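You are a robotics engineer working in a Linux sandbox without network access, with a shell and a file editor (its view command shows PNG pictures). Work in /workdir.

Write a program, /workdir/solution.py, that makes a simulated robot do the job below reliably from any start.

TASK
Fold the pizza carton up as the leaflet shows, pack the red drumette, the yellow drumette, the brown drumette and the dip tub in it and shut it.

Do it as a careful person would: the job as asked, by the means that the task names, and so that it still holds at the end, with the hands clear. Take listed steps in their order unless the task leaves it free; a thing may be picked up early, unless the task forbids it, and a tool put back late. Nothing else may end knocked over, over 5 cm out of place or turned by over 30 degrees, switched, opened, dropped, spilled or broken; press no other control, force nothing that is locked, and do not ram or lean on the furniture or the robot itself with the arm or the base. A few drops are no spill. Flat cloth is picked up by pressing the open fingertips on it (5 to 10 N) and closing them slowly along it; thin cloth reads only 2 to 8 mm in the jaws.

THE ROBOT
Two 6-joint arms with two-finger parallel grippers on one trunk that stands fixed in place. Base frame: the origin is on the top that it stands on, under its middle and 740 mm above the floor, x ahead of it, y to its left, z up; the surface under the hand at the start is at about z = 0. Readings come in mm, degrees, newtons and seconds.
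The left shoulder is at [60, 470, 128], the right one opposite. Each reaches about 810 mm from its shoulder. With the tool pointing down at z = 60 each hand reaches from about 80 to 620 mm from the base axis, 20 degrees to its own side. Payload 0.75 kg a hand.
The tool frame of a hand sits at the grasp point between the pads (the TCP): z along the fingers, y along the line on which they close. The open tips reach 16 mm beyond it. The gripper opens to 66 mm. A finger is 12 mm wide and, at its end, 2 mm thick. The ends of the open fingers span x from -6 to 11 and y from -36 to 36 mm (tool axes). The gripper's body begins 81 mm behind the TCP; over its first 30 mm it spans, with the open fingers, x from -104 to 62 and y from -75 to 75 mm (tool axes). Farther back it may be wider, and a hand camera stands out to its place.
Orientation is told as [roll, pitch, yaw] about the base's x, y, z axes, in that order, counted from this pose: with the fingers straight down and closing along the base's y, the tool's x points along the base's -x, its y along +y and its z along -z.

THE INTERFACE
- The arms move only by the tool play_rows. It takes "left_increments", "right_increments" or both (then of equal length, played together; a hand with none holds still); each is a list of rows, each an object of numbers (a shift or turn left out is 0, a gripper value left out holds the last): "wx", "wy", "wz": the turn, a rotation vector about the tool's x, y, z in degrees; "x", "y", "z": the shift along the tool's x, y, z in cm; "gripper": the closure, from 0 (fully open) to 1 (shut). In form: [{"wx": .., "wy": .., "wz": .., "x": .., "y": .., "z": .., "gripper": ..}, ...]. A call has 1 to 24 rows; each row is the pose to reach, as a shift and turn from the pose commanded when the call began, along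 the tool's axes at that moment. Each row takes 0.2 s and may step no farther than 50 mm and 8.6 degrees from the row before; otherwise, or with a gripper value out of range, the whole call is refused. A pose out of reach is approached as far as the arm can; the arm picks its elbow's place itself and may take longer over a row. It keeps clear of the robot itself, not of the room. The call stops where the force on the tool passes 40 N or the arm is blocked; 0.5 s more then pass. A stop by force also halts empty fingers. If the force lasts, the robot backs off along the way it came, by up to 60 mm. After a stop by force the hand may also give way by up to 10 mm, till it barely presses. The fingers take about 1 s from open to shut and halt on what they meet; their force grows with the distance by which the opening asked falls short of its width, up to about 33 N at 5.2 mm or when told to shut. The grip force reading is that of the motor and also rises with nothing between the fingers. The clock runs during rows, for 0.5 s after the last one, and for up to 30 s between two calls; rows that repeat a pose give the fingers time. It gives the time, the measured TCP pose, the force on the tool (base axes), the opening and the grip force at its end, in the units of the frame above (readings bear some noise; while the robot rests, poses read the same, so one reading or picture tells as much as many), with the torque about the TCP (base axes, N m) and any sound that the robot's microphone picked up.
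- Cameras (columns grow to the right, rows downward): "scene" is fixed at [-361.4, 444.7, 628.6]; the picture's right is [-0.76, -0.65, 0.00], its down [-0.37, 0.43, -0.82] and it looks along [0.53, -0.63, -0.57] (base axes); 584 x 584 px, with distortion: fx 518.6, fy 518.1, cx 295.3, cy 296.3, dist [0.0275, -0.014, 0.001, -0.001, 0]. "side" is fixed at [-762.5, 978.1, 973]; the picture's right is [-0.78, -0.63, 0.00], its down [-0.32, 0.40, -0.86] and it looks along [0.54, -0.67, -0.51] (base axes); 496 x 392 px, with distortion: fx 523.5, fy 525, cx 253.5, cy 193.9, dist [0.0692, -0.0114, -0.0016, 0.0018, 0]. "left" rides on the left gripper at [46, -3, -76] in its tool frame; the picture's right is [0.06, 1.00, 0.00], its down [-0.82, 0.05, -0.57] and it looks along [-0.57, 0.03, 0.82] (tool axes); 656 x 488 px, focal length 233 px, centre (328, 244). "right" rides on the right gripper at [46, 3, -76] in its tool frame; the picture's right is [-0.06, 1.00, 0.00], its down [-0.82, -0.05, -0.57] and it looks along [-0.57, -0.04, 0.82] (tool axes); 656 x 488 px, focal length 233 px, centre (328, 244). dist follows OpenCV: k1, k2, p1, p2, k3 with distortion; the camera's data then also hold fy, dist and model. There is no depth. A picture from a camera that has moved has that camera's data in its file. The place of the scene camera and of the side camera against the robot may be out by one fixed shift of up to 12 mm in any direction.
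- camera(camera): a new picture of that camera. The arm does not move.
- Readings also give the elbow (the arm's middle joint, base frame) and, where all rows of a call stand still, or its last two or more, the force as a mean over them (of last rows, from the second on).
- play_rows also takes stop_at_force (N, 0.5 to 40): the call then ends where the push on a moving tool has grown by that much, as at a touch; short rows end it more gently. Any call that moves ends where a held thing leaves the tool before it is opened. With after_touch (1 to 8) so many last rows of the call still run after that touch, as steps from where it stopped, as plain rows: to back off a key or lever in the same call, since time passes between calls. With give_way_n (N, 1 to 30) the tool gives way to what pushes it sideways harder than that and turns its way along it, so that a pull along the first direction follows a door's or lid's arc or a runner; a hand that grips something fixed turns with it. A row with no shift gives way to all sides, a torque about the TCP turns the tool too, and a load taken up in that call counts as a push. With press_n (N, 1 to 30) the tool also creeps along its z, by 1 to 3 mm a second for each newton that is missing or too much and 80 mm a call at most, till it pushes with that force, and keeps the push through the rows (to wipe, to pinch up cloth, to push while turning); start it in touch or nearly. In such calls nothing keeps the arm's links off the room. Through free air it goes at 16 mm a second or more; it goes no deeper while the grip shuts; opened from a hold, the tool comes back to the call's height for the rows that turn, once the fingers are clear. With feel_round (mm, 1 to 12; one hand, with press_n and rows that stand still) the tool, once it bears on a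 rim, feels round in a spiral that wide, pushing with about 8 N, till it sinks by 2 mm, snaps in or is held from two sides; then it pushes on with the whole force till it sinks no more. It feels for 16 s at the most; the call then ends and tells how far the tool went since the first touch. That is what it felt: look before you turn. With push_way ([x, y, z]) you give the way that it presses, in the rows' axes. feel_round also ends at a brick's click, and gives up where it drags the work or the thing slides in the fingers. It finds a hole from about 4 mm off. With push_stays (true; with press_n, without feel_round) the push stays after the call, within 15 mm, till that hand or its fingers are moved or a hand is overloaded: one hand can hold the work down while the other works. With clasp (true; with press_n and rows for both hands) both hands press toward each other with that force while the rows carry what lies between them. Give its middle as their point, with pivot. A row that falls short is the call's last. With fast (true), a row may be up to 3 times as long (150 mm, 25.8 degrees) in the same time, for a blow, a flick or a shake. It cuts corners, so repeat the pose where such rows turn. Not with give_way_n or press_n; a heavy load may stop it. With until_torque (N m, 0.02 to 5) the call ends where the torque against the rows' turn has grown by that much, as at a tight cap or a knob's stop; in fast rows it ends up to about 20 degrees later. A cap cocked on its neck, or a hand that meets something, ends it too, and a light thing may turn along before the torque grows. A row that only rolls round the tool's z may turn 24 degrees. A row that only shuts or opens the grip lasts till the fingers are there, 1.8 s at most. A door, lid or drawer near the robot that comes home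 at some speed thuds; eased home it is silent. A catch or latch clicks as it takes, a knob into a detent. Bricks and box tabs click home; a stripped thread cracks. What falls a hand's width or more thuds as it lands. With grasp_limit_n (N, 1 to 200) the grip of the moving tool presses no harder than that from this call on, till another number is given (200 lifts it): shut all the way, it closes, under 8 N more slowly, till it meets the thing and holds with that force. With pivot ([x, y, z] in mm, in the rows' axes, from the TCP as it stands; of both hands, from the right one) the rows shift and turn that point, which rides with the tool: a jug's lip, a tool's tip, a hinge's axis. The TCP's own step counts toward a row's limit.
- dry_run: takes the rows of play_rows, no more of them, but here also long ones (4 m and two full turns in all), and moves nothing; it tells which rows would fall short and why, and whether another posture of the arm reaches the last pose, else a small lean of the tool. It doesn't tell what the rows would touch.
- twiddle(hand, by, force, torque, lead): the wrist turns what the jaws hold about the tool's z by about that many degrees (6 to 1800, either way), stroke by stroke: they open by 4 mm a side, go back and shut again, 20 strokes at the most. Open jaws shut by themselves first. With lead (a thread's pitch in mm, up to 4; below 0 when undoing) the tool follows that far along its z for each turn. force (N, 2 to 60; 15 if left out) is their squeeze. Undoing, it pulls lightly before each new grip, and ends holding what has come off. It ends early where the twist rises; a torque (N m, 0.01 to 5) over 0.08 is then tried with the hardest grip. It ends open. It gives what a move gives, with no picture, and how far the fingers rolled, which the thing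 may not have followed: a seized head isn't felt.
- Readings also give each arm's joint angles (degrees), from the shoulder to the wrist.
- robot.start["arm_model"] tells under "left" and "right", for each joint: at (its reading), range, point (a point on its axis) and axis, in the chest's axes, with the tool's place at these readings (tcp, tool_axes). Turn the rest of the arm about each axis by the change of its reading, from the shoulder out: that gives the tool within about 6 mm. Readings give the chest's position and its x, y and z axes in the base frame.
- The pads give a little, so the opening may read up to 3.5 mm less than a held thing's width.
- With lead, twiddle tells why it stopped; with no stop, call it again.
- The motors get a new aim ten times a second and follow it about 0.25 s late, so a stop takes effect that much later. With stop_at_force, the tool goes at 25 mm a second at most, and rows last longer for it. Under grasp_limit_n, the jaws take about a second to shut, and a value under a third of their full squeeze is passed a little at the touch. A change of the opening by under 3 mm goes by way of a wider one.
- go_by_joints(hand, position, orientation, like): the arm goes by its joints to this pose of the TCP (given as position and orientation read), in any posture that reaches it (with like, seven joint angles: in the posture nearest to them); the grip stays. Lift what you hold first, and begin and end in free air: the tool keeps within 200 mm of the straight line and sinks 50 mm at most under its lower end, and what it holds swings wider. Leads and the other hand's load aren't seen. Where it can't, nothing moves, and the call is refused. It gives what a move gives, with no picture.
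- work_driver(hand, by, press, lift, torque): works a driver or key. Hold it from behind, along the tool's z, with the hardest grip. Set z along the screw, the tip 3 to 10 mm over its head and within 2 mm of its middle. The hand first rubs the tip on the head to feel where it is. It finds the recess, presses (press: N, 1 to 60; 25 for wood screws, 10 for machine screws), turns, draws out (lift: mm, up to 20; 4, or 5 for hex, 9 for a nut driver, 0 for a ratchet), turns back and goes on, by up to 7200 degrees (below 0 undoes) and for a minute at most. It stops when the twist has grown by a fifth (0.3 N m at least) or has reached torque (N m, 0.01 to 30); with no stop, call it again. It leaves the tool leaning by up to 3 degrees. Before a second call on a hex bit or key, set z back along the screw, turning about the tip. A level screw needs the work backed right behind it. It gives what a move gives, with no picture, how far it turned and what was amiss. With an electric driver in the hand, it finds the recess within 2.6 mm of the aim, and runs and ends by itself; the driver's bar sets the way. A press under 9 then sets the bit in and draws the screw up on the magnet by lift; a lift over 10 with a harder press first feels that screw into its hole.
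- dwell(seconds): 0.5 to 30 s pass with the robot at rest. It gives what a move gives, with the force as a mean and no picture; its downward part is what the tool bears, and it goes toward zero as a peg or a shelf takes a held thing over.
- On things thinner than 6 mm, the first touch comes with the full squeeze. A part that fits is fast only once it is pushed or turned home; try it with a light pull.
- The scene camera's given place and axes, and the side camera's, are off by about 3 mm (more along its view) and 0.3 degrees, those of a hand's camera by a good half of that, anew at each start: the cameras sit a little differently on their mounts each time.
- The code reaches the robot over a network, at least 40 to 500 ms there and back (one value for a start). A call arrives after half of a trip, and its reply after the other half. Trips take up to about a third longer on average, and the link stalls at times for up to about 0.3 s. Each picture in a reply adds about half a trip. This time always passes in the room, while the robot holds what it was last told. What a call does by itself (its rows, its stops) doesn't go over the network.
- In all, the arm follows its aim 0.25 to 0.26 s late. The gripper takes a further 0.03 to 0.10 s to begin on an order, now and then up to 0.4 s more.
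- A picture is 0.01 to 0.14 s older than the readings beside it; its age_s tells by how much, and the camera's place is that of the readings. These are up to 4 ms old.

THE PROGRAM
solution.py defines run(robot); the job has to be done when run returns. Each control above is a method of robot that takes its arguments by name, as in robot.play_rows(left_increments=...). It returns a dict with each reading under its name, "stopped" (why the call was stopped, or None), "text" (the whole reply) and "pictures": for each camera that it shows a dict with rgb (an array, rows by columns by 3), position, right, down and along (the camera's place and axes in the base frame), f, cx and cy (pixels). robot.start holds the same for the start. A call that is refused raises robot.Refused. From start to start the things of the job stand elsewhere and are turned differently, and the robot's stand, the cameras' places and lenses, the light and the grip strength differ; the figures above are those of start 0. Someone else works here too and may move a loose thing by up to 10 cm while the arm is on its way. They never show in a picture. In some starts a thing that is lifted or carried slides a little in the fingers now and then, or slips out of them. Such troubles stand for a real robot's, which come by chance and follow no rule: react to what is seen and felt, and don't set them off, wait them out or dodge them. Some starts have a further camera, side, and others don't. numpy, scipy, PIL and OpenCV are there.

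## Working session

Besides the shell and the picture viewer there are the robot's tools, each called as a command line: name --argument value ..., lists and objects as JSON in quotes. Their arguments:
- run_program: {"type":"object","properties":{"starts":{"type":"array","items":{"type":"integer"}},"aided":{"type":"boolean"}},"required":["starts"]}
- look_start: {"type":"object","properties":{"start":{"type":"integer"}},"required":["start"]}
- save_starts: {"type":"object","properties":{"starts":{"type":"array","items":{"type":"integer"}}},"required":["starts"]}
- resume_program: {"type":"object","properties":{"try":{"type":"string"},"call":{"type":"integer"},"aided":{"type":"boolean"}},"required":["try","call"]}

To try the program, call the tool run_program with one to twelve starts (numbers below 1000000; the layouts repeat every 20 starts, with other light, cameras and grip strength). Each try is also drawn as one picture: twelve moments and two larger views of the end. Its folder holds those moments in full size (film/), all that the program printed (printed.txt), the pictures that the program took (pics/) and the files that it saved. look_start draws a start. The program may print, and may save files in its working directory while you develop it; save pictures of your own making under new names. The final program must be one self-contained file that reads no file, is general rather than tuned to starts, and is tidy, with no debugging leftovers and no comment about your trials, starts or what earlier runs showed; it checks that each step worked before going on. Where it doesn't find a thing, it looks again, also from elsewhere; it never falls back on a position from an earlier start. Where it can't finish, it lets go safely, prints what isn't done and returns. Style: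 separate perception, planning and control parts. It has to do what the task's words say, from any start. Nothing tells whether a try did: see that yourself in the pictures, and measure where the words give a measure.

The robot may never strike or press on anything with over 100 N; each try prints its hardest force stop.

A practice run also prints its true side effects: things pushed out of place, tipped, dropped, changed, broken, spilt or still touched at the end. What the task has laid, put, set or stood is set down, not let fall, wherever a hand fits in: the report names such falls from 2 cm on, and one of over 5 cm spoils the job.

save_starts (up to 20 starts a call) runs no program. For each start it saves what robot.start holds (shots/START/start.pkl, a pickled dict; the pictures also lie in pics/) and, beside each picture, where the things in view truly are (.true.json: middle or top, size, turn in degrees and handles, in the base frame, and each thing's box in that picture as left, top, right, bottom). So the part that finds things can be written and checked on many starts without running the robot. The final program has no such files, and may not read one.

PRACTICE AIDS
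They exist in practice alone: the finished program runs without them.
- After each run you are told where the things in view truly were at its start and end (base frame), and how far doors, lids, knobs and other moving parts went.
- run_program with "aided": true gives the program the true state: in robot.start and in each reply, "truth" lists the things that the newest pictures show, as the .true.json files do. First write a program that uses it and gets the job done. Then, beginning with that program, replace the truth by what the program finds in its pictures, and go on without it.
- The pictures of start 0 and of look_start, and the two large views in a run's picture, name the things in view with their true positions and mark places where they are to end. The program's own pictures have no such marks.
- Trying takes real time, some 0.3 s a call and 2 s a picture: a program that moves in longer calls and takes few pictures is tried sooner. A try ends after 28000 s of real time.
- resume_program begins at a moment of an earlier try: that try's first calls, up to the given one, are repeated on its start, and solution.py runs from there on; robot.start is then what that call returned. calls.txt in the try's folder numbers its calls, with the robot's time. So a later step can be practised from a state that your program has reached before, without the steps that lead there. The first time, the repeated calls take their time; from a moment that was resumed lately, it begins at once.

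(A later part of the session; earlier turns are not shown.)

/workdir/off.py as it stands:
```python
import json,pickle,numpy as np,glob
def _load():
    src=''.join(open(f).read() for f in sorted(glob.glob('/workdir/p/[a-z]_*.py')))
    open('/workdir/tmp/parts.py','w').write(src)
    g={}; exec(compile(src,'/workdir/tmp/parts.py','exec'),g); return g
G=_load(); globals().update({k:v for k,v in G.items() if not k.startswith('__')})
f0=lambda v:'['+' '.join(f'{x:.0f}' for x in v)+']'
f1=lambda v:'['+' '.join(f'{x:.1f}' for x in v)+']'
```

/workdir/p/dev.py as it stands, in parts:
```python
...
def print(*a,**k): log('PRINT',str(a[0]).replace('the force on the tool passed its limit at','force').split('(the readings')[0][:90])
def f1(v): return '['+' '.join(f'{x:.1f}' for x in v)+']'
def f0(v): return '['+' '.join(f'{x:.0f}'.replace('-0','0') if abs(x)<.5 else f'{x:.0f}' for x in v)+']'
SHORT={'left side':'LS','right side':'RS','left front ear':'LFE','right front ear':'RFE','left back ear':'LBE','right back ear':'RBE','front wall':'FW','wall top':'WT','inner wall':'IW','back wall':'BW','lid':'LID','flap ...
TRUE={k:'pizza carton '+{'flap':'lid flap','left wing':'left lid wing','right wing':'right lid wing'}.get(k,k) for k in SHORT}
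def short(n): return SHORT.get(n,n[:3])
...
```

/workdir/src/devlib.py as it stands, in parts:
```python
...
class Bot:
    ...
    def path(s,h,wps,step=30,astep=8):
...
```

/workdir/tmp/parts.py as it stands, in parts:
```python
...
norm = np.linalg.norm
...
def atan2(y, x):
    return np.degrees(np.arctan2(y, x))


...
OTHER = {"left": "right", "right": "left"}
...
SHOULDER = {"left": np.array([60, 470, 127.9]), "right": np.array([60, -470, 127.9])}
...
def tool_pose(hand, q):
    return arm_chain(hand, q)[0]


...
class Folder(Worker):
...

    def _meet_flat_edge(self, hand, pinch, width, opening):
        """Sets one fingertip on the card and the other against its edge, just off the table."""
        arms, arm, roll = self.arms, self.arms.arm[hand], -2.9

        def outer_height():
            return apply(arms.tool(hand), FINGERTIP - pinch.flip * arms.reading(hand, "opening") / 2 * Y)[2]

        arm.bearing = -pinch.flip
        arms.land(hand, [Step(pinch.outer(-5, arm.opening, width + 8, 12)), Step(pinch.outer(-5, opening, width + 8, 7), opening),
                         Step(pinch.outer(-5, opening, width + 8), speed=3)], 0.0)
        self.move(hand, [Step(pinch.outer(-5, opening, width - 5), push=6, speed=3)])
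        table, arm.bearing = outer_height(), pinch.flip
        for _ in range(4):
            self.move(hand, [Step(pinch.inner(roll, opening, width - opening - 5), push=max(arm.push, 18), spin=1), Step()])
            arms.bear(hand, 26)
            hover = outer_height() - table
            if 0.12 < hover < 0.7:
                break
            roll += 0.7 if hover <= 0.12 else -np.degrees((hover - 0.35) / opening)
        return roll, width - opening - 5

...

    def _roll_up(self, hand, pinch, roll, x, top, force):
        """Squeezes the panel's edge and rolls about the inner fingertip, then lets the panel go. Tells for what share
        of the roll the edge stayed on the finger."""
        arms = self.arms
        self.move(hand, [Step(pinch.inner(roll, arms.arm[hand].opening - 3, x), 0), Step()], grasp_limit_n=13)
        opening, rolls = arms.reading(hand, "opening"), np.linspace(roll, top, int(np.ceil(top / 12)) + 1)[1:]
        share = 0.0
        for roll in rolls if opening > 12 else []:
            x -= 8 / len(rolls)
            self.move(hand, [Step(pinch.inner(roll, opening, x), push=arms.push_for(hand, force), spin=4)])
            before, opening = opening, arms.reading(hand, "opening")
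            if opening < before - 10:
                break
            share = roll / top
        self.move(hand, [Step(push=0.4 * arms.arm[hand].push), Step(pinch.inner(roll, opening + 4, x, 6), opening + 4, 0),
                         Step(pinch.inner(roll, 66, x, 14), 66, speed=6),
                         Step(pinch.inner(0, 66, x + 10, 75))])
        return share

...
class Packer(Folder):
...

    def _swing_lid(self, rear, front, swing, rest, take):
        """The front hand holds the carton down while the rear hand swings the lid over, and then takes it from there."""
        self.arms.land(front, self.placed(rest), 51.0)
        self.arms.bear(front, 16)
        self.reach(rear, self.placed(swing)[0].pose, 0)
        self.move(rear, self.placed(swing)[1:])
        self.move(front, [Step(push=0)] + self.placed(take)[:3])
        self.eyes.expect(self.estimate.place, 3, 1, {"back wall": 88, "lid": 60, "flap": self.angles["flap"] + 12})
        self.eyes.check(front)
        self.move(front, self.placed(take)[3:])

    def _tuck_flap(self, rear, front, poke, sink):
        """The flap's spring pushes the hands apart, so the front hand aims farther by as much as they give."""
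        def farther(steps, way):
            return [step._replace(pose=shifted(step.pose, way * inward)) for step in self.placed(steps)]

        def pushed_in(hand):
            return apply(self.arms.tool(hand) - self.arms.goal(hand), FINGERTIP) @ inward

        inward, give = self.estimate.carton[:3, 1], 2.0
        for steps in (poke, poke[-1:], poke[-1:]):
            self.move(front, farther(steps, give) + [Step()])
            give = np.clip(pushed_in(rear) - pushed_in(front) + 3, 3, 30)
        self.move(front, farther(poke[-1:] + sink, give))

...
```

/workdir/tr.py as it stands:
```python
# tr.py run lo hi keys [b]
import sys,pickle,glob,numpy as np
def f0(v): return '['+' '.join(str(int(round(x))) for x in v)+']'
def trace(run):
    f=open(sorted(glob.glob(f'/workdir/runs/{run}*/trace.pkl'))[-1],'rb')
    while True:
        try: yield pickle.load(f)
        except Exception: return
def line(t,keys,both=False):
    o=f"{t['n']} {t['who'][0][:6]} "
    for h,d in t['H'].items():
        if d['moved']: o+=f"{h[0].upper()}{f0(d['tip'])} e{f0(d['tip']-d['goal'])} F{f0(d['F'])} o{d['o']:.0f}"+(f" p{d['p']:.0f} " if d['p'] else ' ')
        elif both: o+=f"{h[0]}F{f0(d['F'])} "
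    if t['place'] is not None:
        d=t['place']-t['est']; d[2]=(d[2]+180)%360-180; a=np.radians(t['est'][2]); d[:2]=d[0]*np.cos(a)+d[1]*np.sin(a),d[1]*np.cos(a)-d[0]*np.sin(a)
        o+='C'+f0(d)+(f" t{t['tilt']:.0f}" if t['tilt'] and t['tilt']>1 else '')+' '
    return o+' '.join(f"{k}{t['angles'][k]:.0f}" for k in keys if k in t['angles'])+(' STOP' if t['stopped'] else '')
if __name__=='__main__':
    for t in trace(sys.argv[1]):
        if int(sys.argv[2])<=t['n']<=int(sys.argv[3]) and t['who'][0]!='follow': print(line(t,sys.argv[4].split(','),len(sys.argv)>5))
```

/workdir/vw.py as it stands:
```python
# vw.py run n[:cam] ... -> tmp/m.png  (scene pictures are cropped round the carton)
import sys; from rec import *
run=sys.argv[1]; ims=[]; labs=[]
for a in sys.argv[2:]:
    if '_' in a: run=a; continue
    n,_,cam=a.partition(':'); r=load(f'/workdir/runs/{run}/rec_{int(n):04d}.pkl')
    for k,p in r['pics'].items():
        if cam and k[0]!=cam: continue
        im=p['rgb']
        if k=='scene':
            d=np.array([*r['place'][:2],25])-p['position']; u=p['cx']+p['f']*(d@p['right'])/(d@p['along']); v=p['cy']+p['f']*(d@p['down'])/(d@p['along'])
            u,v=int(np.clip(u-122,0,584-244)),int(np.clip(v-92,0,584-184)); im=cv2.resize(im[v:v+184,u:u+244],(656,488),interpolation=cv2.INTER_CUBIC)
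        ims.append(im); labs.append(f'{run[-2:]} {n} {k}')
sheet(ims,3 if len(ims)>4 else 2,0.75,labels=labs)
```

```bash
cd /workdir && python3 tr.py 101_start89 668 750 BW,LID,FL b
```

```text
673 land lF[2 0 0] R[37 -87 49] e[-3 -3 -3] F[-1 -1 3] o3 p5 C[0 2 0] 
674 land lF[2 0 0] R[37 -87 48] e[-3 -4 -4] F[-1 0 7] o4 p9 C[0 2 0] 
675 bear lF[2 0 0] R[37 -88 52] e[-3 -4 -4] F[-2 0 14] o4 p14 C[0 2 0] 
677 _swing L[-50 63 233] e[2 146 106] F[0 0 2] o0 rF[-1 1 16] C[0 2 0] LID8 FL39
678 _swing L[-52 -82 129] e[0 0 2] F[1 -1 2] o0 rF[-2 2 13] C[0 2 0] LID59 FL44
679 _swing lF[0 -1 3] R[38 -64 162] e[-2 0 3] F[2 -5 -1] o46 C[0 2 -1] LID59 FL44
682 _swing lF[-1 1 1] R[39 -64 132] e[-1 0 3] F[0 1 3] o46 C[-1 4 0] LID64 FL44
683 shut L[38 109 75] e[-2 1 0] F[-3 0 0] o0 rF[-1 -2 2] C[-1 4 0] BW89 LID64 FL44
684 shut L[42 96 29] e[2 3 -1] F[-4 1 1] o0 rF[0 -2 3] C[0 2 0] BW90 LID63 FL44
685 _tuck_ lF[-3 1 1] R[38 -50 90] e[-2 -1 2] F[0 0 2] o46 C[-1 1 0] BW90 LID81 FL37
686 _tuck_ lF[-3 2 1] R[38 -45 91] e[-2 0 3] F[3 -4 0] o46 C[-1 1 -1] BW90 LID80 FL37
687 _tuck_ lF[-2 2 0] R[38 -46 89] e[-2 0 1] F[-2 3 0] o45 C[-1 1 -1] BW90 LID81 FL37
688 _tuck_ lF[-1 0 2] R[38 -49 69] e[-2 2 5] F[3 -4 1] o40 C[-1 0 -1] BW90 LID87 FL27
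689 shut lF[-3 0 2] R[36 -65 60] e[-4 1 3] F[1 -4 6] o40 p6 C[-1 0 -1] BW90 LID88 FL22
690 rise lF[-2 1 1] R[40 -68 131] e[0 -2 4] F[0 0 -2] o41 C[-1 -3 -2] BW84 LID67 FL29
691 shut L[40 107 75] e[0 -1 0] F[-1 0 -3] o0 rF[0 1 -1] C[-1 -3 -2] BW84 LID67 FL29
698 land lF[1 1 0] R[39 -87 48] e[-1 -4 -4] F[-1 0 2] o2 p5 C[-2 13 1] LID88 FL40
699 land lF[1 -1 -1] R[38 -87 47] e[-2 -3 -5] F[0 1 6] o2 p9 C[-2 13 1] LID86 FL44
700 bear lF[1 0 -1] R[39 -89 48] e[-1 -5 -9] F[-1 -2 9] o3 p15 C[-2 12 1] LID85 FL51
701 bear lF[2 0 0] R[39 -90 47] e[-1 -6 -10] F[-2 0 13] o3 p19 C[-2 12 1] LID85 FL51
702 bear lF[1 -1 0] R[39 -92 45] e[-1 -7 -11] F[-1 0 13] o3 p21 C[-2 12 1] LID85 FL51
704 _swing L[-52 -81 134] e[0 0 0] F[0 0 2] o0 rF[-1 -2 13] C[-2 12 1] LID84 FL51
705 _swing lF[1 -1 3] R[38 -58 167] e[-2 0 2] F[3 -3 -1] o46 C[-2 16 1] LID62 FL38
708 _swing lF[-1 1 0] R[39 -64 139] e[-1 1 4] F[2 1 3] o46 C[0 5 0] LID62 FL41
709 shut L[40 109 75] e[0 1 0] F[-4 0 0] o0 rF[1 0 2] C[3 12 -4] BW82 LID63 FL36
710 shut L[48 99 47] e[8 6 17] F[-9 8 28] o0 rF[1 -1 1] C[8 10 -5] BW90 LID58 FL36
711 _tuck_ lF[-6 15 21] R[35 -52 98] e[-5 -3 10] F[3 -14 12] o48 C[8 10 -6] t5 BW85 LID76 FL33
712 _tuck_ lF[-3 20 17] R[35 -34 110] e[-5 -2 22] F[7 -22 15] o48 C[6 15 -7] t15 BW86 LID79 FL46
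713 _tuck_ lF[-2 20 16] R[34 -25 114] e[-6 0 26] F[6 -21 14] o49 C[6 15 -8] t18 BW86 LID78 FL55
714 _tuck_ lF[-3 20 19] R[32 -24 110] e[-8 6 46] F[7 -22 23] o55 C[5 15 -8] t17 BW86 LID78 FL58
715 shut lF[-2 2 7] R[30 -70 57] e[-10 -4 -1] F[-1 2 3] o40 p6 C[7 10 -8] BW89 LID92 FL-68 STOP
717 rise lF[0 1 1] R[39 -64 129] e[-1 2 2] F[1 -1 -2] o40 C[9 9 -6] BW87 LID65 FL-31
718 shut L[49 114 94] e[9 6 19] F[0 0 -3] o0 rF[0 -2 -3] C[9 9 -6] BW84 LID68 FL-31
725 land lF[2 0 1] R[40 -83 56] e[0 1 4] F[0 -1 12] o6 p5 C[-12 -8 0] LID92 FL-51
726 bear lF[1 -1 0] R[40 -82 53] e[1 1 4] F[0 2 14] o6 p7 C[-12 -8 0] LID92 FL-51
729 _swing L[-52 -82 122] e[0 0 2] F[1 1 3] o0 rF[0 4 14] C[-12 -8 0] LID91 FL-51
730 _swing lF[0 1 3] R[41 -70 150] e[1 -1 -2] F[3 -5 -3] o46 C[-18 -27 7] LID70 FL-35
733 _swing lF[0 2 2] R[39 -63 123] e[-1 -1 0] F[-3 4 0] o46 C[-1 3 1] LID70 FL-31
734 shut L[41 108 77] e[1 0 2] F[-5 1 0] o0 rF[-3 3 1] C[-1 2 1] BW83 LID66 FL-28
735 shut L[40 96 30] e[0 3 0] F[-4 2 1] o0 rF[-2 4 0] C[-1 -3 0] BW83 LID65 FL-28
736 _tuck_ lF[-2 1 0] R[40 -49 87] e[0 0 -1] F[-1 1 2] o46 C[-1 -3 0] BW85 LID73 FL-28
737 _tuck_ lF[-2 1 0] R[40 -45 88] e[0 2 0] F[1 -4 0] o46 C[-1 -3 0] BW85 LID72 FL-28
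738 _tuck_ lF[-3 2 0] R[41 -46 86] e[1 2 -2] F[-3 4 0] o46 C[-1 -3 0] BW85 LID73 FL-28
739 _tuck_ lF[-3 2 1] R[39 -51 66] e[-1 2 3] F[2 -4 1] o39 C[-1 -3 0] BW86 LID83 FL-48
740 shut lF[-2 1 1] R[40 -65 57] e[0 1 -1] F[1 -3 4] o42 p6 C[-1 -5 0] BW89 LID90 FL-86
741 rise lF[-2 0 0] R[43 -65 127] e[3 1 0] F[0 0 -3] o40 C[0 -4 0] BW84 LID67 FL-44
742 shut L[40 109 74] e[0 1 -1] F[-1 0 -4] o0 rF[0 0 -3] C[0 -4 0] BW84 LID67 FL-44
```

```bash
cd /workdir && cat > tmp/dr.py <<'EOF'
import sys,re; sys.path.insert(0,'/workdir')
from tr import *
from off import *
for d in sorted(glob.glob('/workdir/runs/098*/trace.pkl')+glob.glob('/workdir/runs/101*/trace.pkl')):
    run=d.split('/')[-2]; o=[]; T=list(trace(run)); A={}
    for i,t in enumerate(T):
        if t['who'][0]=='_tuck_flap':
            sw=[x for x in T[:i] if x['who'][0]=='_swing_lid']
            fl0=[x['angles']['FL'] for x in T if x['n']<sw[0]['n'] and 'FL' in x['angles']][-1]
            g=lambda x:'/'.join(f"{x['angles'].get(k,-1):.0f}" for k in('BW','LID','FL'))
            h=[h for h in t['H'] if t['H'][h]['moved']][0]
            print(run[:3]+run[-2:],f'FL{fl0:.0f}','swung',g(sw[-2]),'take',g(sw[-1]),'back',g(T[i-1]),*[g(x)+f" F{x['H'][h]['F'][1]:.0f},{x['H'][OTHER[h]]['F'][1]:.0f}" for x in (T[i],T[i+2],T[i+3])],'end',g(T[i+5])); break
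print('flat pinches: r from shoulder, wrist r, outcome')
out=[]
for d in sorted(glob.glob('/workdir/runs/098*/trace.pkl')+glob.glob('/workdir/runs/10[01]*/trace.pkl')):
    run=d.split('/')[-2]; T=list(trace(run)); L=open(d.replace('trace.pkl','log.txt')).read(); body={int(x) for x in re.findall(r"! (\d+) row \d+ \(row \d+: the arm would meet",L)}
    for i,t in enumerate(T):
        if t['who']==['land','_meet_flat_edge'] and T[i-1]['who'][0]!='land':
            h=[h for h in t['H'] if t['H'][h]['moved']][0]; P=tool_pose(h,t['H'][h]['q']); v=P[:2,3]-SHOULDER[h][:2]
            j=i
            while j<len(T) and T[j]['who'][0] in('land','_meet_flat_edge','bear','_roll_up'): j+=1
            st=[x['who'][0][:5] for x in T[i:j] if x['stopped']]; b=any(x['n'] in body for x in T[i:j]); a0=t['angles']; mx=max(x['angles'].get(k,0)-a0[k] for x in T[i:j] for k in a0)
            out.append((norm(v),f"{norm(v):.0f}@{atan2(v[1],v[0]):.0f}{h[0]}{'B'*b}{''.join(st)}:{mx:.0f}"))
print(*[o for r,o in sorted(out) if r<290 or 'B' in o or '_' in o or int(o.split(':')[1])<22])
EOF
python3 tmp/dr.py; sed -n 1,110p p/d_room.py
```

```text
09860 FL41 swung -1/60/52 take -1/66/52 back 90/62/59 90/70/104 F-2,7 90/70/110 F-8,6 90/80/106 F-8,4 end 90/91/89
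09871 FL50 swung -1/60/59 take -1/63/59 back 90/62/64 90/71/109 F-4,5 89/71/114 F-3,7 89/81/114 F-6,3 end 90/90/90
09874 FL42 swung -1/60/47 take -1/64/50 back 90/63/50 88/73/99 F-3,6 87/74/109 F-7,7 87/84/111 F-9,5 end 88/93/87
09875 FL47 swung -1/58/61 take -1/60/64 back 90/60/66 90/70/95 F-3,6 90/70/107 F-4,6 90/81/110 F-5,6 end 90/91/90
09876 FL41 swung -1/59/54 take -1/63/54 back 88/62/59 89/69/101 F-3,6 89/70/108 F-7,6 89/84/105 F0,3 end 89/92/88
10163 FL54 swung -1/52/74 take -1/64/60 back 86/62/75 75/42/62 F3,-2 60/40/61 F4,-0 -1/35/-1 F2,0 end -1/35/61
10166 FL45 swung -1/61/54 take -1/63/54 back 87/65/59 86/72/102 F-5,4 85/74/108 F-8,5 86/83/121 F-10,4 end 89/92/88
10173 FL39 swung -1/61/45 take -1/67/46 back 88/66/50 86/76/99 F-3,6 86/77/113 F-10,6 87/85/122 F-10,5 end 90/92/88
10182 FL37 swung -1/61/49 take -1/65/49 back 85/67/49 86/75/97 F-3,5 86/75/109 F-7,6 86/83/112 F-8,5 end 87/92/87
10185 FL40 swung -1/60/50 take -1/62/50 back 90/62/53 90/69/102 F-2,7 90/69/105 F-8,6 89/81/106 F-10,4 end 90/90/90
10187 FL38 swung -1/56/48 take -1/66/49 back 90/62/53 90/71/108 F-3,8 90/71/111 F-8,8 90/79/118 F-8,5 end 90/90/91
10189 FL36 swung -1/59/44 take -1/64/44 back 90/63/44 90/81/37 F-0,1 90/81/37 F3,2 90/87/27 F-4,0 end 84/67/29
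flat pinches: r from shoulder, wrist r, outcome
175@68r_roll:1 177@-33l:29 177@66r:33 179@27rB:16 180@69rB:13 181@12r:30 183@-2lB:0 184@66r:30 186@-81l:27 186@90r:31 186@81r:28 187@-0l_meet:0 187@63r:14 188@18r:32 189@-34lB:0 189@8r:0 190@9r:0 190@-32lB:0 191@70r:31 193@-29lB:0 193@10r:0 193@10r:0 195@27r:32 196@16r:32 196@11r:0 197@10r_roll:1 197@24r:33 198@11r:0 198@22r:15 198@11r:0 198@71r:14 199@-16lB:0 201@-23l_meet:0 201@12r:0 202@7r:29 202@-55l:15 202@11r:0 204@-22l_meet:0 204@14r:33 207@7r:1 210@8r:32 211@0r:32 211@9r:31 214@8r:1 215@-30l_meet:0 216@-35l_meet:0 216@73r:14 217@-37l_meet:0 221@44r:31 222@95r:15 226@101r:33 234@105r:31 236@-28l:27 241@-107l_roll:28 247@89r:31 249@89r:27 250@-20l:28 251@92r:28 252@86r:30 253@85r_roll:30 254@91r:29 260@-83l_roll:28 261@76r:1 263@-75l:28 263@98r:30 263@75r:30 272@72r:27 274@-29l:15 276@71r:31 280@76r:15 281@76r:14 282@101r:29 289@71r:31 290@99r:30 302@15r:0 307@66r:15 312@30r:15 313@79r:0 315@85r:0 317@79r:0 318@85r:0 320@76r:0 324@75r:0 324@80r:0 325@80r:0 326@83r:0 331@79r:0 333@71r:0 336@76r:0 380@40r_roll:0 387@40r:0

# ======================================================================================
# Planning: room for the carton and the arms
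# ======================================================================================
# A solid is a function of x, y and z that gives the distance from it.


def upright(outside, top):
    def gap(x, y, z):
        out, above = outside(x, y), z - top
        return np.hypot(np.maximum(out, 0), np.maximum(above, 0)) + np.minimum(np.maximum(out, above), 0)
    return gap


def post(middle, radius, top):
    return upright(lambda x, y: np.hypot(x - middle[0], y - middle[1]) - radius, top)


def block(place, size):
    def outside(x, y):
        x, y = x - place[0], y - place[1]
        along = np.abs(x * cos(place[2]) + y * sin(place[2])) - size[0] / 2
        across = np.abs(y * cos(place[2]) - x * sin(place[2])) - size[1] / 2
        return np.hypot(np.maximum(along, 0), np.maximum(across, 0)) + np.minimum(np.maximum(along, across), 0)
    return upright(outside, size[2])


def leaflet_solid(leaflet):
    """A block whose face slopes back, along its y, from its foot to its ridge."""
    box, (_, depth, height) = block(place_of(leaflet), LEAFLET_SIZE), LEAFLET_SIZE
    normal = leaflet[:3, :3] @ [0, -height, depth / 2 + LEAFLET_RIDGE] / np.hypot(depth / 2 + LEAFLET_RIDGE, height)
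    foot = apply(leaflet, [0, -depth / 2, 0])
    return lambda x, y, z: np.maximum(box(x, y, z), normal[0] * x + normal[1] * y + normal[2] * z - normal @ foot)


def dish_solid(dish):
    """The dish, as high as the drumettes in it."""
    return block(place_of(dish), (125, 200, 34))


SOLIDS = {"leaflet": leaflet_solid, "dish": dish_solid, TUB: lambda tub: post(apply(tub, 17 * Z), 27, 34 + tub[2, 3])}
TRUNK = [post((0, 0), 52, 45), post((0, 0), 36, 100), post((0, 0), 20, 900)]
ARM_FEET = [solid for at in SHOULDER.values()
            for solid in (post(at, 108, 75), post(at, 62, 170), block((-50, at[1], 0), (190, 204, 75)))]
TABLE_EDGE = -45.0
JOINT_SWEEP = np.array([1, 1, 1, 1 / 3, 1 / 3, 1 / 3])  # how much room a joint's turn takes
AT_EASE = {"joint": 12.0, "reach": 22.0, "gap": 16.0, "apart": 28.0}


def ball_gap(a, b, in_step=False):
    """Least gap between two rows of sets of balls: between any two sets, or between those that go together."""
    (middles_a, radii_a), (middles_b, radii_b) = a, b
    if in_step:
        return min(ball_gap((one, radii_a), (other, radii_b)) for one, other in zip(middles_a, middles_b))
    apart = cdist(middles_a.reshape(-1, 3), middles_b.reshape(-1, 3)).reshape(-1, len(radii_a), middles_b.size // 3)
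    return ((apart.min(0) - radii_a[:, None]).min(0).reshape(-1, len(radii_b)) - radii_b).min()


class Room:
    """The things on the table that the carton and the arms have to keep clear of, as tables of distances."""

    LOW, CELL, CELLS = np.array([-400, -820, 0]), 5.0, np.array([261, 321, 66])

    def __init__(self):
        self.things, self._joined = {}, {}
        self.set("robot", *TRUNK, *ARM_FEET)
        self.things["robot"][:2] = 99  # flat card slides under the robot's feet

    def set(self, name, *solids):
        """Puts a thing into the room; without solids, takes it out."""
        x, y, z = (low + self.CELL * np.arange(count) for low, count in zip(self.LOW, self.CELLS))
        table = np.full((len(z), len(x), len(y)), 99, np.int8)
        for solid, layers in itertools.product(solids, np.array_split(np.arange(len(z)), 11)):
            table[layers] = np.clip(np.rint(solid(x[:, None], y, z[layers, None, None])), -99, table[layers])
        self.things[name], self._joined = table, {}

    def _table(self, but):
        names = frozenset(self.things).difference(but)
        if names not in self._joined:
            self._joined[names] = functools.reduce(np.minimum, map(self.things.get, names))
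        return self._joined[names]

    def _cells(self, points):
        x, y, z = np.moveaxis(np.clip(np.rint((points - self.LOW) / self.CELL).astype(int), 0, self.CELLS - 1), -1, 0)
        return z, x, y

    def gap(self, points, but=()):
        return self._table(but)[self._cells(points)].astype(float)

    def carton_gap(self, places, points, but=()):
        return self.gap(apply(flat_pose(places), points), but).min(-1)

    def lattice_gaps(self, lattice, points, but=()):
        """The same for all places of a lattice (x, y, yaw) whose steps are three cells."""
        windows = sliding_window_view(self._table(but), [3 * count - 2 for count in lattice.shape[:2]], (1, 2))[..., ::3, ::3]
        return np.stack([windows[self._cells(apply(corner, points))].min(0) for corner in flat_pose(lattice[0, 0])], -1).ravel()

    def ease(self, hand, tools, but=()):
        """1 where an arm takes a row of poses with room to spare; under 0 where it can't."""
        ease = np.full(len(tools), -1.0)
        wrists = tools[..., :3, 3] - HAND_LENGTH * tools[..., :3, 2]
        spare = UPPER_ARM + FOREARM - 4 - norm(wrists - SHOULDER[hand], axis=-1).max(-1)
        some = np.nonzero(spare > 0)[0]
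        q = joints_for(hand, tools[some])
        free = np.minimum(joint_margin(q).min(-1) / AT_EASE["joint"], np.minimum(spare[some] / AT_EASE["reach"], 1.0))
        able = (free > 0) & (np.abs(np.diff(q, axis=-2)).max((-1, -2), initial=0) < 120)
        some = some[able]
        middles, radii = arm_balls(hand, tools[some], q[able])
        gaps = (self.gap(middles, but) - radii).min((-1, -2), initial=99)
        over_table = middles[..., :2, 0].min((-1, -2), initial=99) - TABLE_EDGE
```

```bash
cd /workdir && sed -n 110,120p p/d_room.py; sed -n 1,135p p/e_plan.py
```

```text
        over_table = middles[..., :2, 0].min((-1, -2), initial=99) - TABLE_EDGE
        ease[some] = np.minimum(free[able], np.minimum(gaps, over_table) / AT_EASE["gap"])
        return ease

    def route(self, hand, start, goal, balls):
        """Joint angles that lead an arm from start to goal, clear of everything and of these balls. It is the shortest
        way through a net of stops, whose links are checked as they come into question."""
        def gap(a, b):
            qs = np.linspace(a, b, int(np.abs((b - a) * JOINT_SWEEP).max() / 2) + 2)
            middles, radii = arm_balls(hand, tool_pose(hand, qs), qs)
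            return min((np.minimum(self.gap(middles), middles[..., 2]) - radii).min(), ball_gap((middles, radii), balls))


# ======================================================================================
# Planning: where the carton has to stand for each step, and which hand does what
# ======================================================================================

LEAST_EASE = 0.3
LATTICE = np.stack(np.meshgrid(np.arange(15.0, 481, 15), np.arange(-400.0, 331, 15), np.arange(0.0, 360, 5), indexing="ij"), -1)
PLACES = LATTICE.reshape(-1, 3)
HOPELESS = 3000.0


class Option(NamedTuple):
    """A way for one hand to do a step: its telling tool poses as a function of the carton's poses."""
    hand: str
    tools: Callable
    how: object = None
    cost: float = 0.0
    gripper: np.ndarray = None  # the balls' middles in the carton's frame, if they are fixed in it


def fixed_to_carton(hand, tools, how=None, cost=0.0):
    tools = np.array(tools)
    return Option(hand, lambda cartons: cartons[..., None, :, :] @ tools, how, cost, apply(tools, GRIPPER_BALLS[:, :3]))


def leaning_home(hand, spots, yaw, lean, how=None, cost=0.0):
    """The fingers, 20 mm up from their tips, at points of the carton; the tool is turned and leans with respect to
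    the way to its shoulder."""
    def tools(cartons):
        points = apply(cartons, spots)
        way = SHOULDER[hand] - points.mean(-2)
        heading = atan2(way[..., 1], way[..., 0])
        rot = pointing(heading + 180 + yaw, lean, heading)[..., None, :, :]
        return pose(points - rot @ (FINGERTIP - 20 * Z), rot)
    return Option(hand, tools, how, cost + lean)


class Need:
    """What a step needs: room for the carton's points, one of the options and, if there are helpers, one that fits
    with it. If they are in step, the two hands take their poses together, one by one."""

    def __init__(self, points, options, helpers=None, fits=lambda option, helper: True, in_step=False):
        def crowding(option, helper):
            if option.hand == helper.hand or not fits(option, helper):
                return np.inf
            if option.gripper is None or helper.gripper is None:
                return 0.0
            radii = GRIPPER_BALLS[:, 3]
            return self.price(ball_gap((option.gripper, radii), (helper.gripper, radii), in_step) / AT_EASE["apart"])

        self.points, self.options, self.helpers, self.in_step = points, options, helpers, in_step
        self.crowding = np.array([[crowding(option, helper) for helper in helpers] if helpers else [0.0] for option in options])

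    @staticmethod
    def price(ease):
        return np.where(ease >= LEAST_EASE, 250 * (1 - np.minimum(ease, 1)), np.inf)


class Stage(NamedTuple):
    """A part of the job: what it needs, as a function of the panels' angles, and the angles that it leaves."""
    name: str
    need: Callable
    leaves: dict


class Plan(NamedTuple):
    way: np.ndarray  # the carton's places, from where it is to where the step is done
    option: Option
    helper: Option
    ease: float


def distances_from(place):
    return norm(np.c_[PLACES[:, :2] - place[:2], 3 * wrap(PLACES[:, 2] - place[2])], axis=1)


def place_number(place):
    return int(distances_from(place).argmin())


def shape_after(stages):
    return {**dict.fromkeys(PANELS, 0.0), **{panel: angle for stage in stages for panel, angle in stage.leaves.items()}}


def handles(angles):
    """The walls by which the carton can be gripped. Without one it can be slid, but not turned."""
    return [name for name in SIDES if angles[name] > 55]


def option_balls(carton, hand, tools):
    return arm_balls(hand, tools(carton), joints_for(hand, tools(carton)))


class Planner:
    """Looks ahead over all stages, in a lattice of places. Things that can be put aside don't count there: the tub,
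    and the dish as long as the carton is being folded, if that is asked for."""

    def __init__(self, room, groups, without_dish=False):
        self.room, self.groups, self.without_dish = room, groups, without_dish
        number = np.arange(len(PLACES)).reshape(LATTICE.shape[:3])
        self.links = np.hstack([[number[:-1].ravel(), number[1:].ravel()], [number[:, :-1].ravel(), number[:, 1:].ravel()],
                                [number.ravel(), np.roll(number, 1, 2).ravel()]])
        self.forget()

    def forget(self):
        self._outlooks, self._prices = {}, {}

    def _absent(self, done):
        return (TUB, "dish") if self.without_dish and not shape_after(done)["back wall"] else (TUB,)

    def _prices_at(self, need, places, but):
        """(numbers of the places that might do, ease and price of each option and each helper there)."""
        def rate(options):
            cartons = flat_pose(places[usable])
            ease = np.array([self.room.ease(option.hand, option.tools(cartons), but) for option in options])
            return ease, np.array([[option.cost] for option in options]) + need.price(ease)

        usable = np.arange(len(places))
        ease, price = rate(need.options)
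        usable = np.nonzero(np.isfinite(price).any(0))[0]
        alone = np.ones((1, len(usable))), np.zeros((1, len(usable)))
        return usable, ease[:, usable], price[:, usable], *(rate(need.helpers) if need.helpers else alone)

    def best(self, need, places, costs, but=()):
        """(cost, place's number, option, helper, ease) of the cheapest way to meet a need at one of these places."""
        found = (np.inf,)
        if not need.options or need.helpers == []:
            return found
        usable, ease, price, helper_ease, helper_price = self._prices_at(need, places, but)
        room = self.room.carton_gap(places[usable], need.points, but) / AT_EASE["gap"]
        prices = price[:, None] + helper_price + need.price(room) + costs[usable]
        hopes = prices + need.crowding[..., None]
        for n in np.argsort(hopes.min((0, 1))):
            balls = functools.cache(functools.partial(option_balls, flat_pose(places[usable[n]])))
```

```bash
cd /workdir && python3 tr.py 101_start89 370 377 LW | cut -c1-90; python3 tr.py 101_start89 408 413 LW| cut -c1-90; echo; python3 tr.py 101_start87 298 349 RW| cut -c1-90
```

```text
370 land L[-109 231 2] e[2 -1 0] F[1 2 12] o45 p5 C[1 3 0] LW1
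371 _meet_ L[-107 232 2] e[-9 0 0] F[-3 -1 12] o49 p6 C[1 3 0] LW1 STOP
372 free_h L[-108 232 25] e[0 1 -1] F[-1 0 -4] o60 C[1 3 0] LW1
373 rise L[-108 232 80] e[1 0 -2] F[0 -1 -3] o60 C[1 3 0] LW1
409 land L[-110 207 9] e[1 0 7] F[0 1 4] o45 p5 C[0 2 0] LW1
410 land L[-112 207 8] e[-1 0 6] F[2 1 3] o45 p9 C[0 2 0] LW1
411 land L[-113 207 7] e[-2 0 5] F[0 1 0] o45 p13 C[0 2 0] LW1
412 land L[-113 207 7] e[-2 0 6] F[0 -1 1] o45 p15 C[0 2 0] LW1
413 land L[-113 206 7] e[-2 -1 7] F[-1 1 2] o45 p15 C[0 2 0] LW1

298 _meet_ R[97 229 2] e[-1 -3 0] F[4 3 3] o46 p6 C[-3 0 2] RW0
299 _meet_ R[98 230 1] e[0 -2 0] F[4 0 10] o45 p18 C[-4 0 2] RW0
300 bear R[98 230 1] e[0 -2 0] F[3 -4 18] o45 p27 C[-4 0 2] RW0
301 bear R[98 230 1] e[0 -2 -1] F[5 0 24] o45 p32 C[-4 0 2] RW0
302 _meet_ R[98 230 2] e[0 -2 -1] F[5 1 26] o44 p32 C[-4 0 2] RW1
303 _roll_ R[97 230 2] e[1 -2 -1] F[7 -1 25] o44 p32 C[-4 0 2] RW1
304 _roll_ R[97 230 6] e[3 -2 0] F[8 0 25] o43 p32 C[-4 0 2] RW15
305 _roll_ R[89 235 5] e[2 3 -6] F[0 0 1] o1 p33 C[1 4 1] RW1
306 _roll_ R[107 227 75] e[-4 -5 0] F[-1 -2 -2] o66 C[1 4 1] RW1
311 land R[108 203 3] e[-3 -4 1] F[0 -1 8] o46 p5 C[-1 0 1] RW1
312 _meet_ R[98 205 2] e[0 -2 0] F[4 4 6] o46 p6 C[-2 -1 2] RW1
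313 _meet_ R[97 205 1] e[-1 -2 0] F[2 0 8] o45 p18 C[-3 -1 2] RW1
314 bear R[98 205 1] e[0 -2 -1] F[2 -1 19] o45 p27 C[-3 -1 2] RW1
315 bear R[98 205 1] e[0 -2 -1] F[5 1 23] o45 p31 C[-3 -1 2] RW1
316 bear R[98 205 1] e[0 -2 -1] F[5 -2 28] o45 p33 C[-3 -1 2] RW1
317 _meet_ R[97 205 1] e[0 -2 -1] F[4 -2 23] o46 p33 C[-3 -1 2] RW1
318 _meet_ R[98 205 2] e[0 -2 -1] F[5 -1 27] o46 p33 C[-3 -1 2] RW1
319 _meet_ R[97 205 2] e[0 -2 -1] F[2 -2 26] o46 p33 C[-3 -1 2] RW1
320 _roll_ R[97 205 2] e[1 -2 -1] F[4 -3 24] o45 p33 C[-3 -1 2] RW0
321 _roll_ R[96 206 6] e[3 -1 -1] F[8 1 25] o44 p34 C[-3 -1 2] RW15
322 _roll_ R[88 208 6] e[0 1 -5] F[-1 -2 10] o17 p35 C[1 2 2] RW2
323 _roll_ R[106 202 76] e[-5 -5 1] F[0 -2 -1] o66 C[1 2 2] RW2
328 land R[107 226 3] e[-4 -6 1] F[1 1 18] o46 p5 C[-3 0 1] RW2
329 _meet_ R[99 228 2] e[1 -4 0] F[12 4 15] o47 p6 C[-4 0 1] RW2
330 _meet_ R[98 229 1] e[0 -3 -1] F[5 -1 14] o46 p18 C[-5 0 2] RW2
331 bear R[98 229 1] e[0 -3 -1] F[3 -2 16] o46 p25 C[-5 0 2] RW2
332 bear R[98 229 1] e[0 -3 -1] F[5 -2 22] o46 p31 C[-5 0 2] RW2
333 bear R[98 229 1] e[0 -3 -1] F[7 -2 28] o46 p34 C[-5 0 2] RW2
334 _meet_ R[98 229 1] e[0 -3 -1] F[6 2 30] o46 p34 C[-5 0 2] RW2
335 bear R[98 229 1] e[0 -3 -1] F[6 -2 27] o46 p31 C[-5 0 2] RW2
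336 _meet_ R[98 229 1] e[0 -3 -1] F[6 -1 33] o45 p31 C[-5 0 2] RW2
337 bear R[98 229 2] e[0 -3 -1] F[3 -1 20] o46 p27 C[-5 0 2] RW2
338 bear R[98 229 2] e[0 -3 -1] F[5 1 22] o46 p31 C[-5 0 2] RW2
339 bear R[98 230 2] e[0 -2 -1] F[3 -4 26] o46 p33 C[-5 0 2] RW2
340 _meet_ R[98 229 1] e[0 -3 -1] F[4 -3 33] o46 p33 C[-5 0 2] RW2
341 bear R[98 229 1] e[0 -3 -1] F[4 -4 30] o46 p29 C[-5 0 2] RW2
342 bear R[98 229 1] e[0 -3 -1] F[4 -2 32] o46 p26 C[-5 0 2] RW2
343 bear R[98 230 1] e[0 -2 -1] F[4 -3 24] o46 p23 C[-5 0 2] RW2
344 _roll_ R[97 230 1] e[1 -2 -1] F[10 2 22] o45 p23 C[-5 0 2] RW3
345 _roll_ R[96 230 6] e[2 -2 -1] F[8 -2 17] o44 p25 C[-5 0 2] RW17
346 _roll_ R[94 230 11] e[6 -2 0] F[13 0 24] o44 p30 C[-5 0 2] RW33
347 _roll_ R[107 228 75] e[-4 -4 0] F[-2 -3 -1] o66 C[-9 -1 2] RW12
```

```bash
cd /workdir && sed -n 95,249p p/c_u_carton.py; python3 vw.py 101_start66 750 101_start87 630 101_start89 693
```

```text
        normal = (b - a)[..., ::-1] * [-1, 1] / length[..., None]
        depth = ((within - centre) * normal).sum(-1)
        seen = wanted & view.shows(a) & view.shows(b) & (length > 6) & (cut_face | (np.abs(depth) > 1.2))
        seen &= (MARK_KIND == RIM) | groove & inside & (MARK_PANEL != WALL_TOP) | ~inside & (bent > 25)

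        state, mark = np.nonzero(seen)
        eyes, ends = eye[state], carry(inv(frames)[state], middle[seen][:, None])
        share = (CARD / 2 - ends[..., 2]) / (eyes[..., 2] - ends[..., 2])
        hidden = (panel_at((ends + share[..., None] * (eyes - ends))[..., :2]) == np.arange(len(PANELS))) & (share > 0) & (share < 1)
        hidden[np.arange(len(mark)), MARK_PANEL[mark]] = False
        seen[state, mark] = ~hidden.any(-1)

        self.view, (self.state, self.mark) = view, np.nonzero(seen)
        self.spot, self.centre, self.half = spot[seen], centre[seen], (b - a)[seen] / 2
        self.normal = (normal * np.where(depth < 0, -1, 1)[..., None])[seen]
        self.width = np.abs(((edge - centre) * normal).sum(-1))[seen]
        raised = carry((inv(frames[:, :1]) @ frames)[:, MARK_PANEL], spot)[..., 2] > 5
        kinds = [MARK_KIND == SLOT, groove & (bent < 8), groove, cut_face & raised, cut_face, raised, MARK_KIND == CREASE]
        self.looks = LOOKS[np.select(kinds, range(len(kinds)), len(kinds))[seen]]
        self.weight = np.minimum(length[seen] / 16, 1)
        self.scale = view.picture["f"] / middle[seen][:, 2]

    def slopes(self, states):
        """How far each line lies across from where it is now, in each of these states."""
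        moved = self.view.pixels(carry(panels_in_view(self.view, states)[:, MARK_PANEL[self.mark]], self.spot))
        return ((moved - self.centre) * self.normal).sum(-1).T

    def evidence(self, offsets):
        """For each line, shifted by each offset: the log of the odds that it is there; 0 where it would be hidden."""
        across = np.arange(offsets[0] - 15, offsets[-1] + 15, PIXEL_STEP)
        strips = sample(self.view.layers, self.centre[:, None, None] + self.half[:, None, None] * np.linspace(-0.9, 0.9, 11)[:, None, None]
                        + self.normal[:, None, None] * across[:, None])
        dashes = np.minimum(np.abs(np.diff(strips[..., 0], axis=1)), 0.25).mean(1)
        sums, rows = np.cumsum(np.dstack([strips.mean(1), dashes]), 1), np.arange(len(strips))[:, None]

        def mean(near, far):
            first, last = (np.rint((offsets + bound - across[0]) / PIXEL_STEP).astype(int) for bound in (near, far))
            return (sums[rows, last] - sums[rows, first - 1]) / (last - first + 1)[..., None]

        # Five strips side by side, the line's own in the middle, from the outside to the inside.
        w = np.clip(self.width, 0.5, 7)[:, None]
        light, tint, brown, free, dashes = np.moveaxis(np.array([
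            mean(-w - 7, -w - 3), mean(-w - 2.5, -w - 1), mean(-w, w), mean(w + 1, w + 2.5), mean(w + 3, w + 7)]), -1, 0)
        cues = np.tanh([((light[1] + light[3]) / 2 - light[2]) / 0.04, np.abs(tint[1] - tint[3]) / 0.03,
                        (dashes[2] - dashes[::4].max(0)) / 0.04, (light[4] - light[3]) / 0.15, (light[3] - light[2]) / 0.25,
                        (light[::4].min(0) - light[2]) / 0.05, (tint[2] - tint[::4].max(0)) / 0.02,
                        (np.abs(light[1] - light[3]) - np.abs(light[::4] - light[1:4:2]).max(0)) / 0.08])
        odds = self.looks[:, :1] + np.einsum("lc,clo->lo", self.looks[:, 1:], cues)
        return np.clip(0.7 * odds, -0.8, 2.0) * self.weight[:, None] * (free[1:4].min(0) > 0.85) * (brown[3] > 0.6)


def best_match(slopes, offsets, evidence, noise, start, rng, count=240):
    """Finds the state (in units of its spread) at which the lines fall on most evidence. Many guesses go through
    the lines one by one, each as a Kalman filter that draws one of the line's peaks, or none."""
    rows = np.arange(len(slopes))[:, None]
    peaks = np.where(evidence >= ndimage.maximum_filter1d(evidence, 5, axis=1), evidence, -9)
    best = np.argsort(-peaks, 1)[:, :5]
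    spots = offsets[best] + slopes @ start[:, None]
    masses = np.maximum(np.exp(peaks[rows, best]) - 1, 0) * noise[:, None]
    floor = np.exp(np.minimum(ndimage.minimum_filter1d(evidence, 17, axis=1), 0))

    def at(table, lines, z):
        return table[lines, np.clip(np.rint(((z - start) @ slopes[lines].T - offsets[0]) / PIXEL_STEP).astype(int), 0, len(offsets) - 1)]

    z, cov, logs = np.zeros((count, slopes.shape[1])), np.tile(np.eye(slopes.shape[1]), (count, 1, 1)), np.zeros(count)
    for line in np.argsort(-masses.max(1) / noise * rng.uniform(0.2, 1, len(noise))):
        pull = cov @ slopes[line]
        spread = pull @ slopes[line] + noise[line] ** 2
        miss = spots[line] - (z @ slopes[line])[:, None]
        odds = np.c_[masses[line] * np.exp(-miss ** 2 / (2 * spread[:, None])) / np.sqrt(spread[:, None]), at(floor, line, z)].cumsum(1)
        drawn = (odds < odds[:, -1:] * rng.random((count, 1))).sum(1)
        gain = pull * ((drawn < 5) / spread)[:, None]
        z += gain * miss[np.arange(count), drawn % 5][:, None]
        cov -= gain[:, :, None] * pull[:, None, :]
        logs += 0.4 * np.log(odds[:, -1])
        shares = np.exp(logs - logs.max())
        if shares.sum() ** 2 < 0.3 * count * (shares ** 2).sum():
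            kept = np.searchsorted(shares.cumsum() / shares.sum(), (np.arange(count) + 0.5) / count)
            z, cov, logs = z[kept], cov[kept], np.zeros(count)
    scores = at(ndimage.maximum_filter1d(evidence, 3, axis=1), rows[:, 0], z).sum(1) - 0.5 * (z ** 2).sum(1)
    return z[scores.argmax()], cov[scores.argmax()], scores.max()


def align(views, prior, cov, rng, wanted=True, reaches=(44, 6)):
    """Fits the state to the pictures: (state, its covariance, score)."""
    values, ways = np.linalg.eigh(cov)
    root = ways * np.sqrt(np.maximum(values, 0))
    z, found = np.zeros(len(prior)), (prior, cov, 0.0)
    for reach in reaches:
        x, offsets = prior + root @ z, np.arange(-reach, reach + 0.1, PIXEL_STEP)
        seen = [lines for lines in (Lines(view, x[None], wanted) for view in views) if len(lines.mark)]
        if not seen:
            break
        slopes = np.vstack([lines.slopes(x + 0.01 * root.T) for lines in seen]) / 0.01
        evidence = np.vstack([lines.evidence(offsets) for lines in seen])
        noise = np.concatenate([0.6 + 0.35 * lines.scale + 0.25 * lines.width for lines in seen])
        useful = evidence.any(1)
        _, sizes, basis = np.linalg.svd(slopes[useful] / noise[useful, None], full_matrices=False)
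        basis = basis[sizes > 0.3]
        if not len(basis):
            break
        part, part_cov, score = best_match(slopes[useful] @ basis.T, offsets, evidence[useful], noise[useful], basis @ z, rng)
        z = part @ basis
        found = prior + root @ z, cov - root @ basis.T @ (np.eye(len(basis)) - part_cov) @ basis @ root.T, score
    return found


def support(views, x):
    """For each panel, the evidence of its own lines at this state, and their number."""
    sums = np.zeros((2, len(PANELS)))
    for lines in (Lines(view, x[None]) for view in views):
        if len(lines.mark):
            evidence = lines.evidence(np.arange(-1, 1.1, PIXEL_STEP)).max(1)
            sums += [np.bincount(MARK_PANEL[lines.mark], values, len(PANELS)) for values in (evidence, lines.weight * (evidence != 0))]
    return sums


def match_quality(views, x, credit=0):
    """The mean evidence of the carton's lines; with few lines it is low, unless they get some credit."""
    evidence, count = support(views, x).sum(1)
    return (evidence + credit) / (count + 8)


def is_convincing(views, x):
    """The carton's parallel lines also match when it is taken to lie a panel's width aside, but not in every picture."""
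    return match_quality(views, x) > 1.0 and all(match_quality([view], x, 12) > 1.14 for view in views)


def fit_carton(views, estimate, moved, before, rng):
    """Aligns the carton: (quality, state, covariance). Where a panel's lines aren't borne out, other angles are
    tried for it, also with the other moved panels as they were before."""
    def in_doubt(panel):
        evidence, count = support(views, best)[:, list(PANELS).index(panel)]
        return evidence < 1.1 * max(count, 3) if panel in moved else count > 3 and evidence < 0.2 * count

    def worth(fit):
        return fit[2] - np.minimum(np.abs(fit[0] - estimate.x)[estimate.ANGLES] / 5, 6).sum()

    x, cov, score = align(views, estimate.x, estimate.cov, rng)
    best, slots = x, [estimate.slot(panel) for panel in moved]
    for panel in filter(in_doubt, estimate.CREASES) if match_quality(views, x) > 0.1 else []:
        slot = estimate.slot(panel)
        near, bases = 2 * cov, np.array([best, best])
        near[[*slots, slot], [*slots, slot]] += 16
        bases[1, slots] = before[slots]
        guesses = np.repeat(bases[:1 + (np.delete(np.abs(bases[1] - best), slot).max() > 15)], 12, 0)
        guesses[:, slot] = np.resize([best[slot], *np.linspace(3, 133 if panel.endswith("ear") else 88, 11)], len(guesses))
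        best = max((align(views, guess, near, rng, reaches=(20,)) for guess in guesses), key=worth)[0]
    changed = estimate.ANGLES.start + np.nonzero(np.abs(best - x)[estimate.ANGLES] > 5)[0]
    if len(changed):
        prior, spread = estimate.x.copy(), estimate.cov.copy()
        prior[changed] = best[changed]
        spread[changed, changed] += 16
        x, cov, _ = max((x, cov, score), align(views, prior, spread, rng), key=worth)
    return match_quality(views, x), x, cov
```

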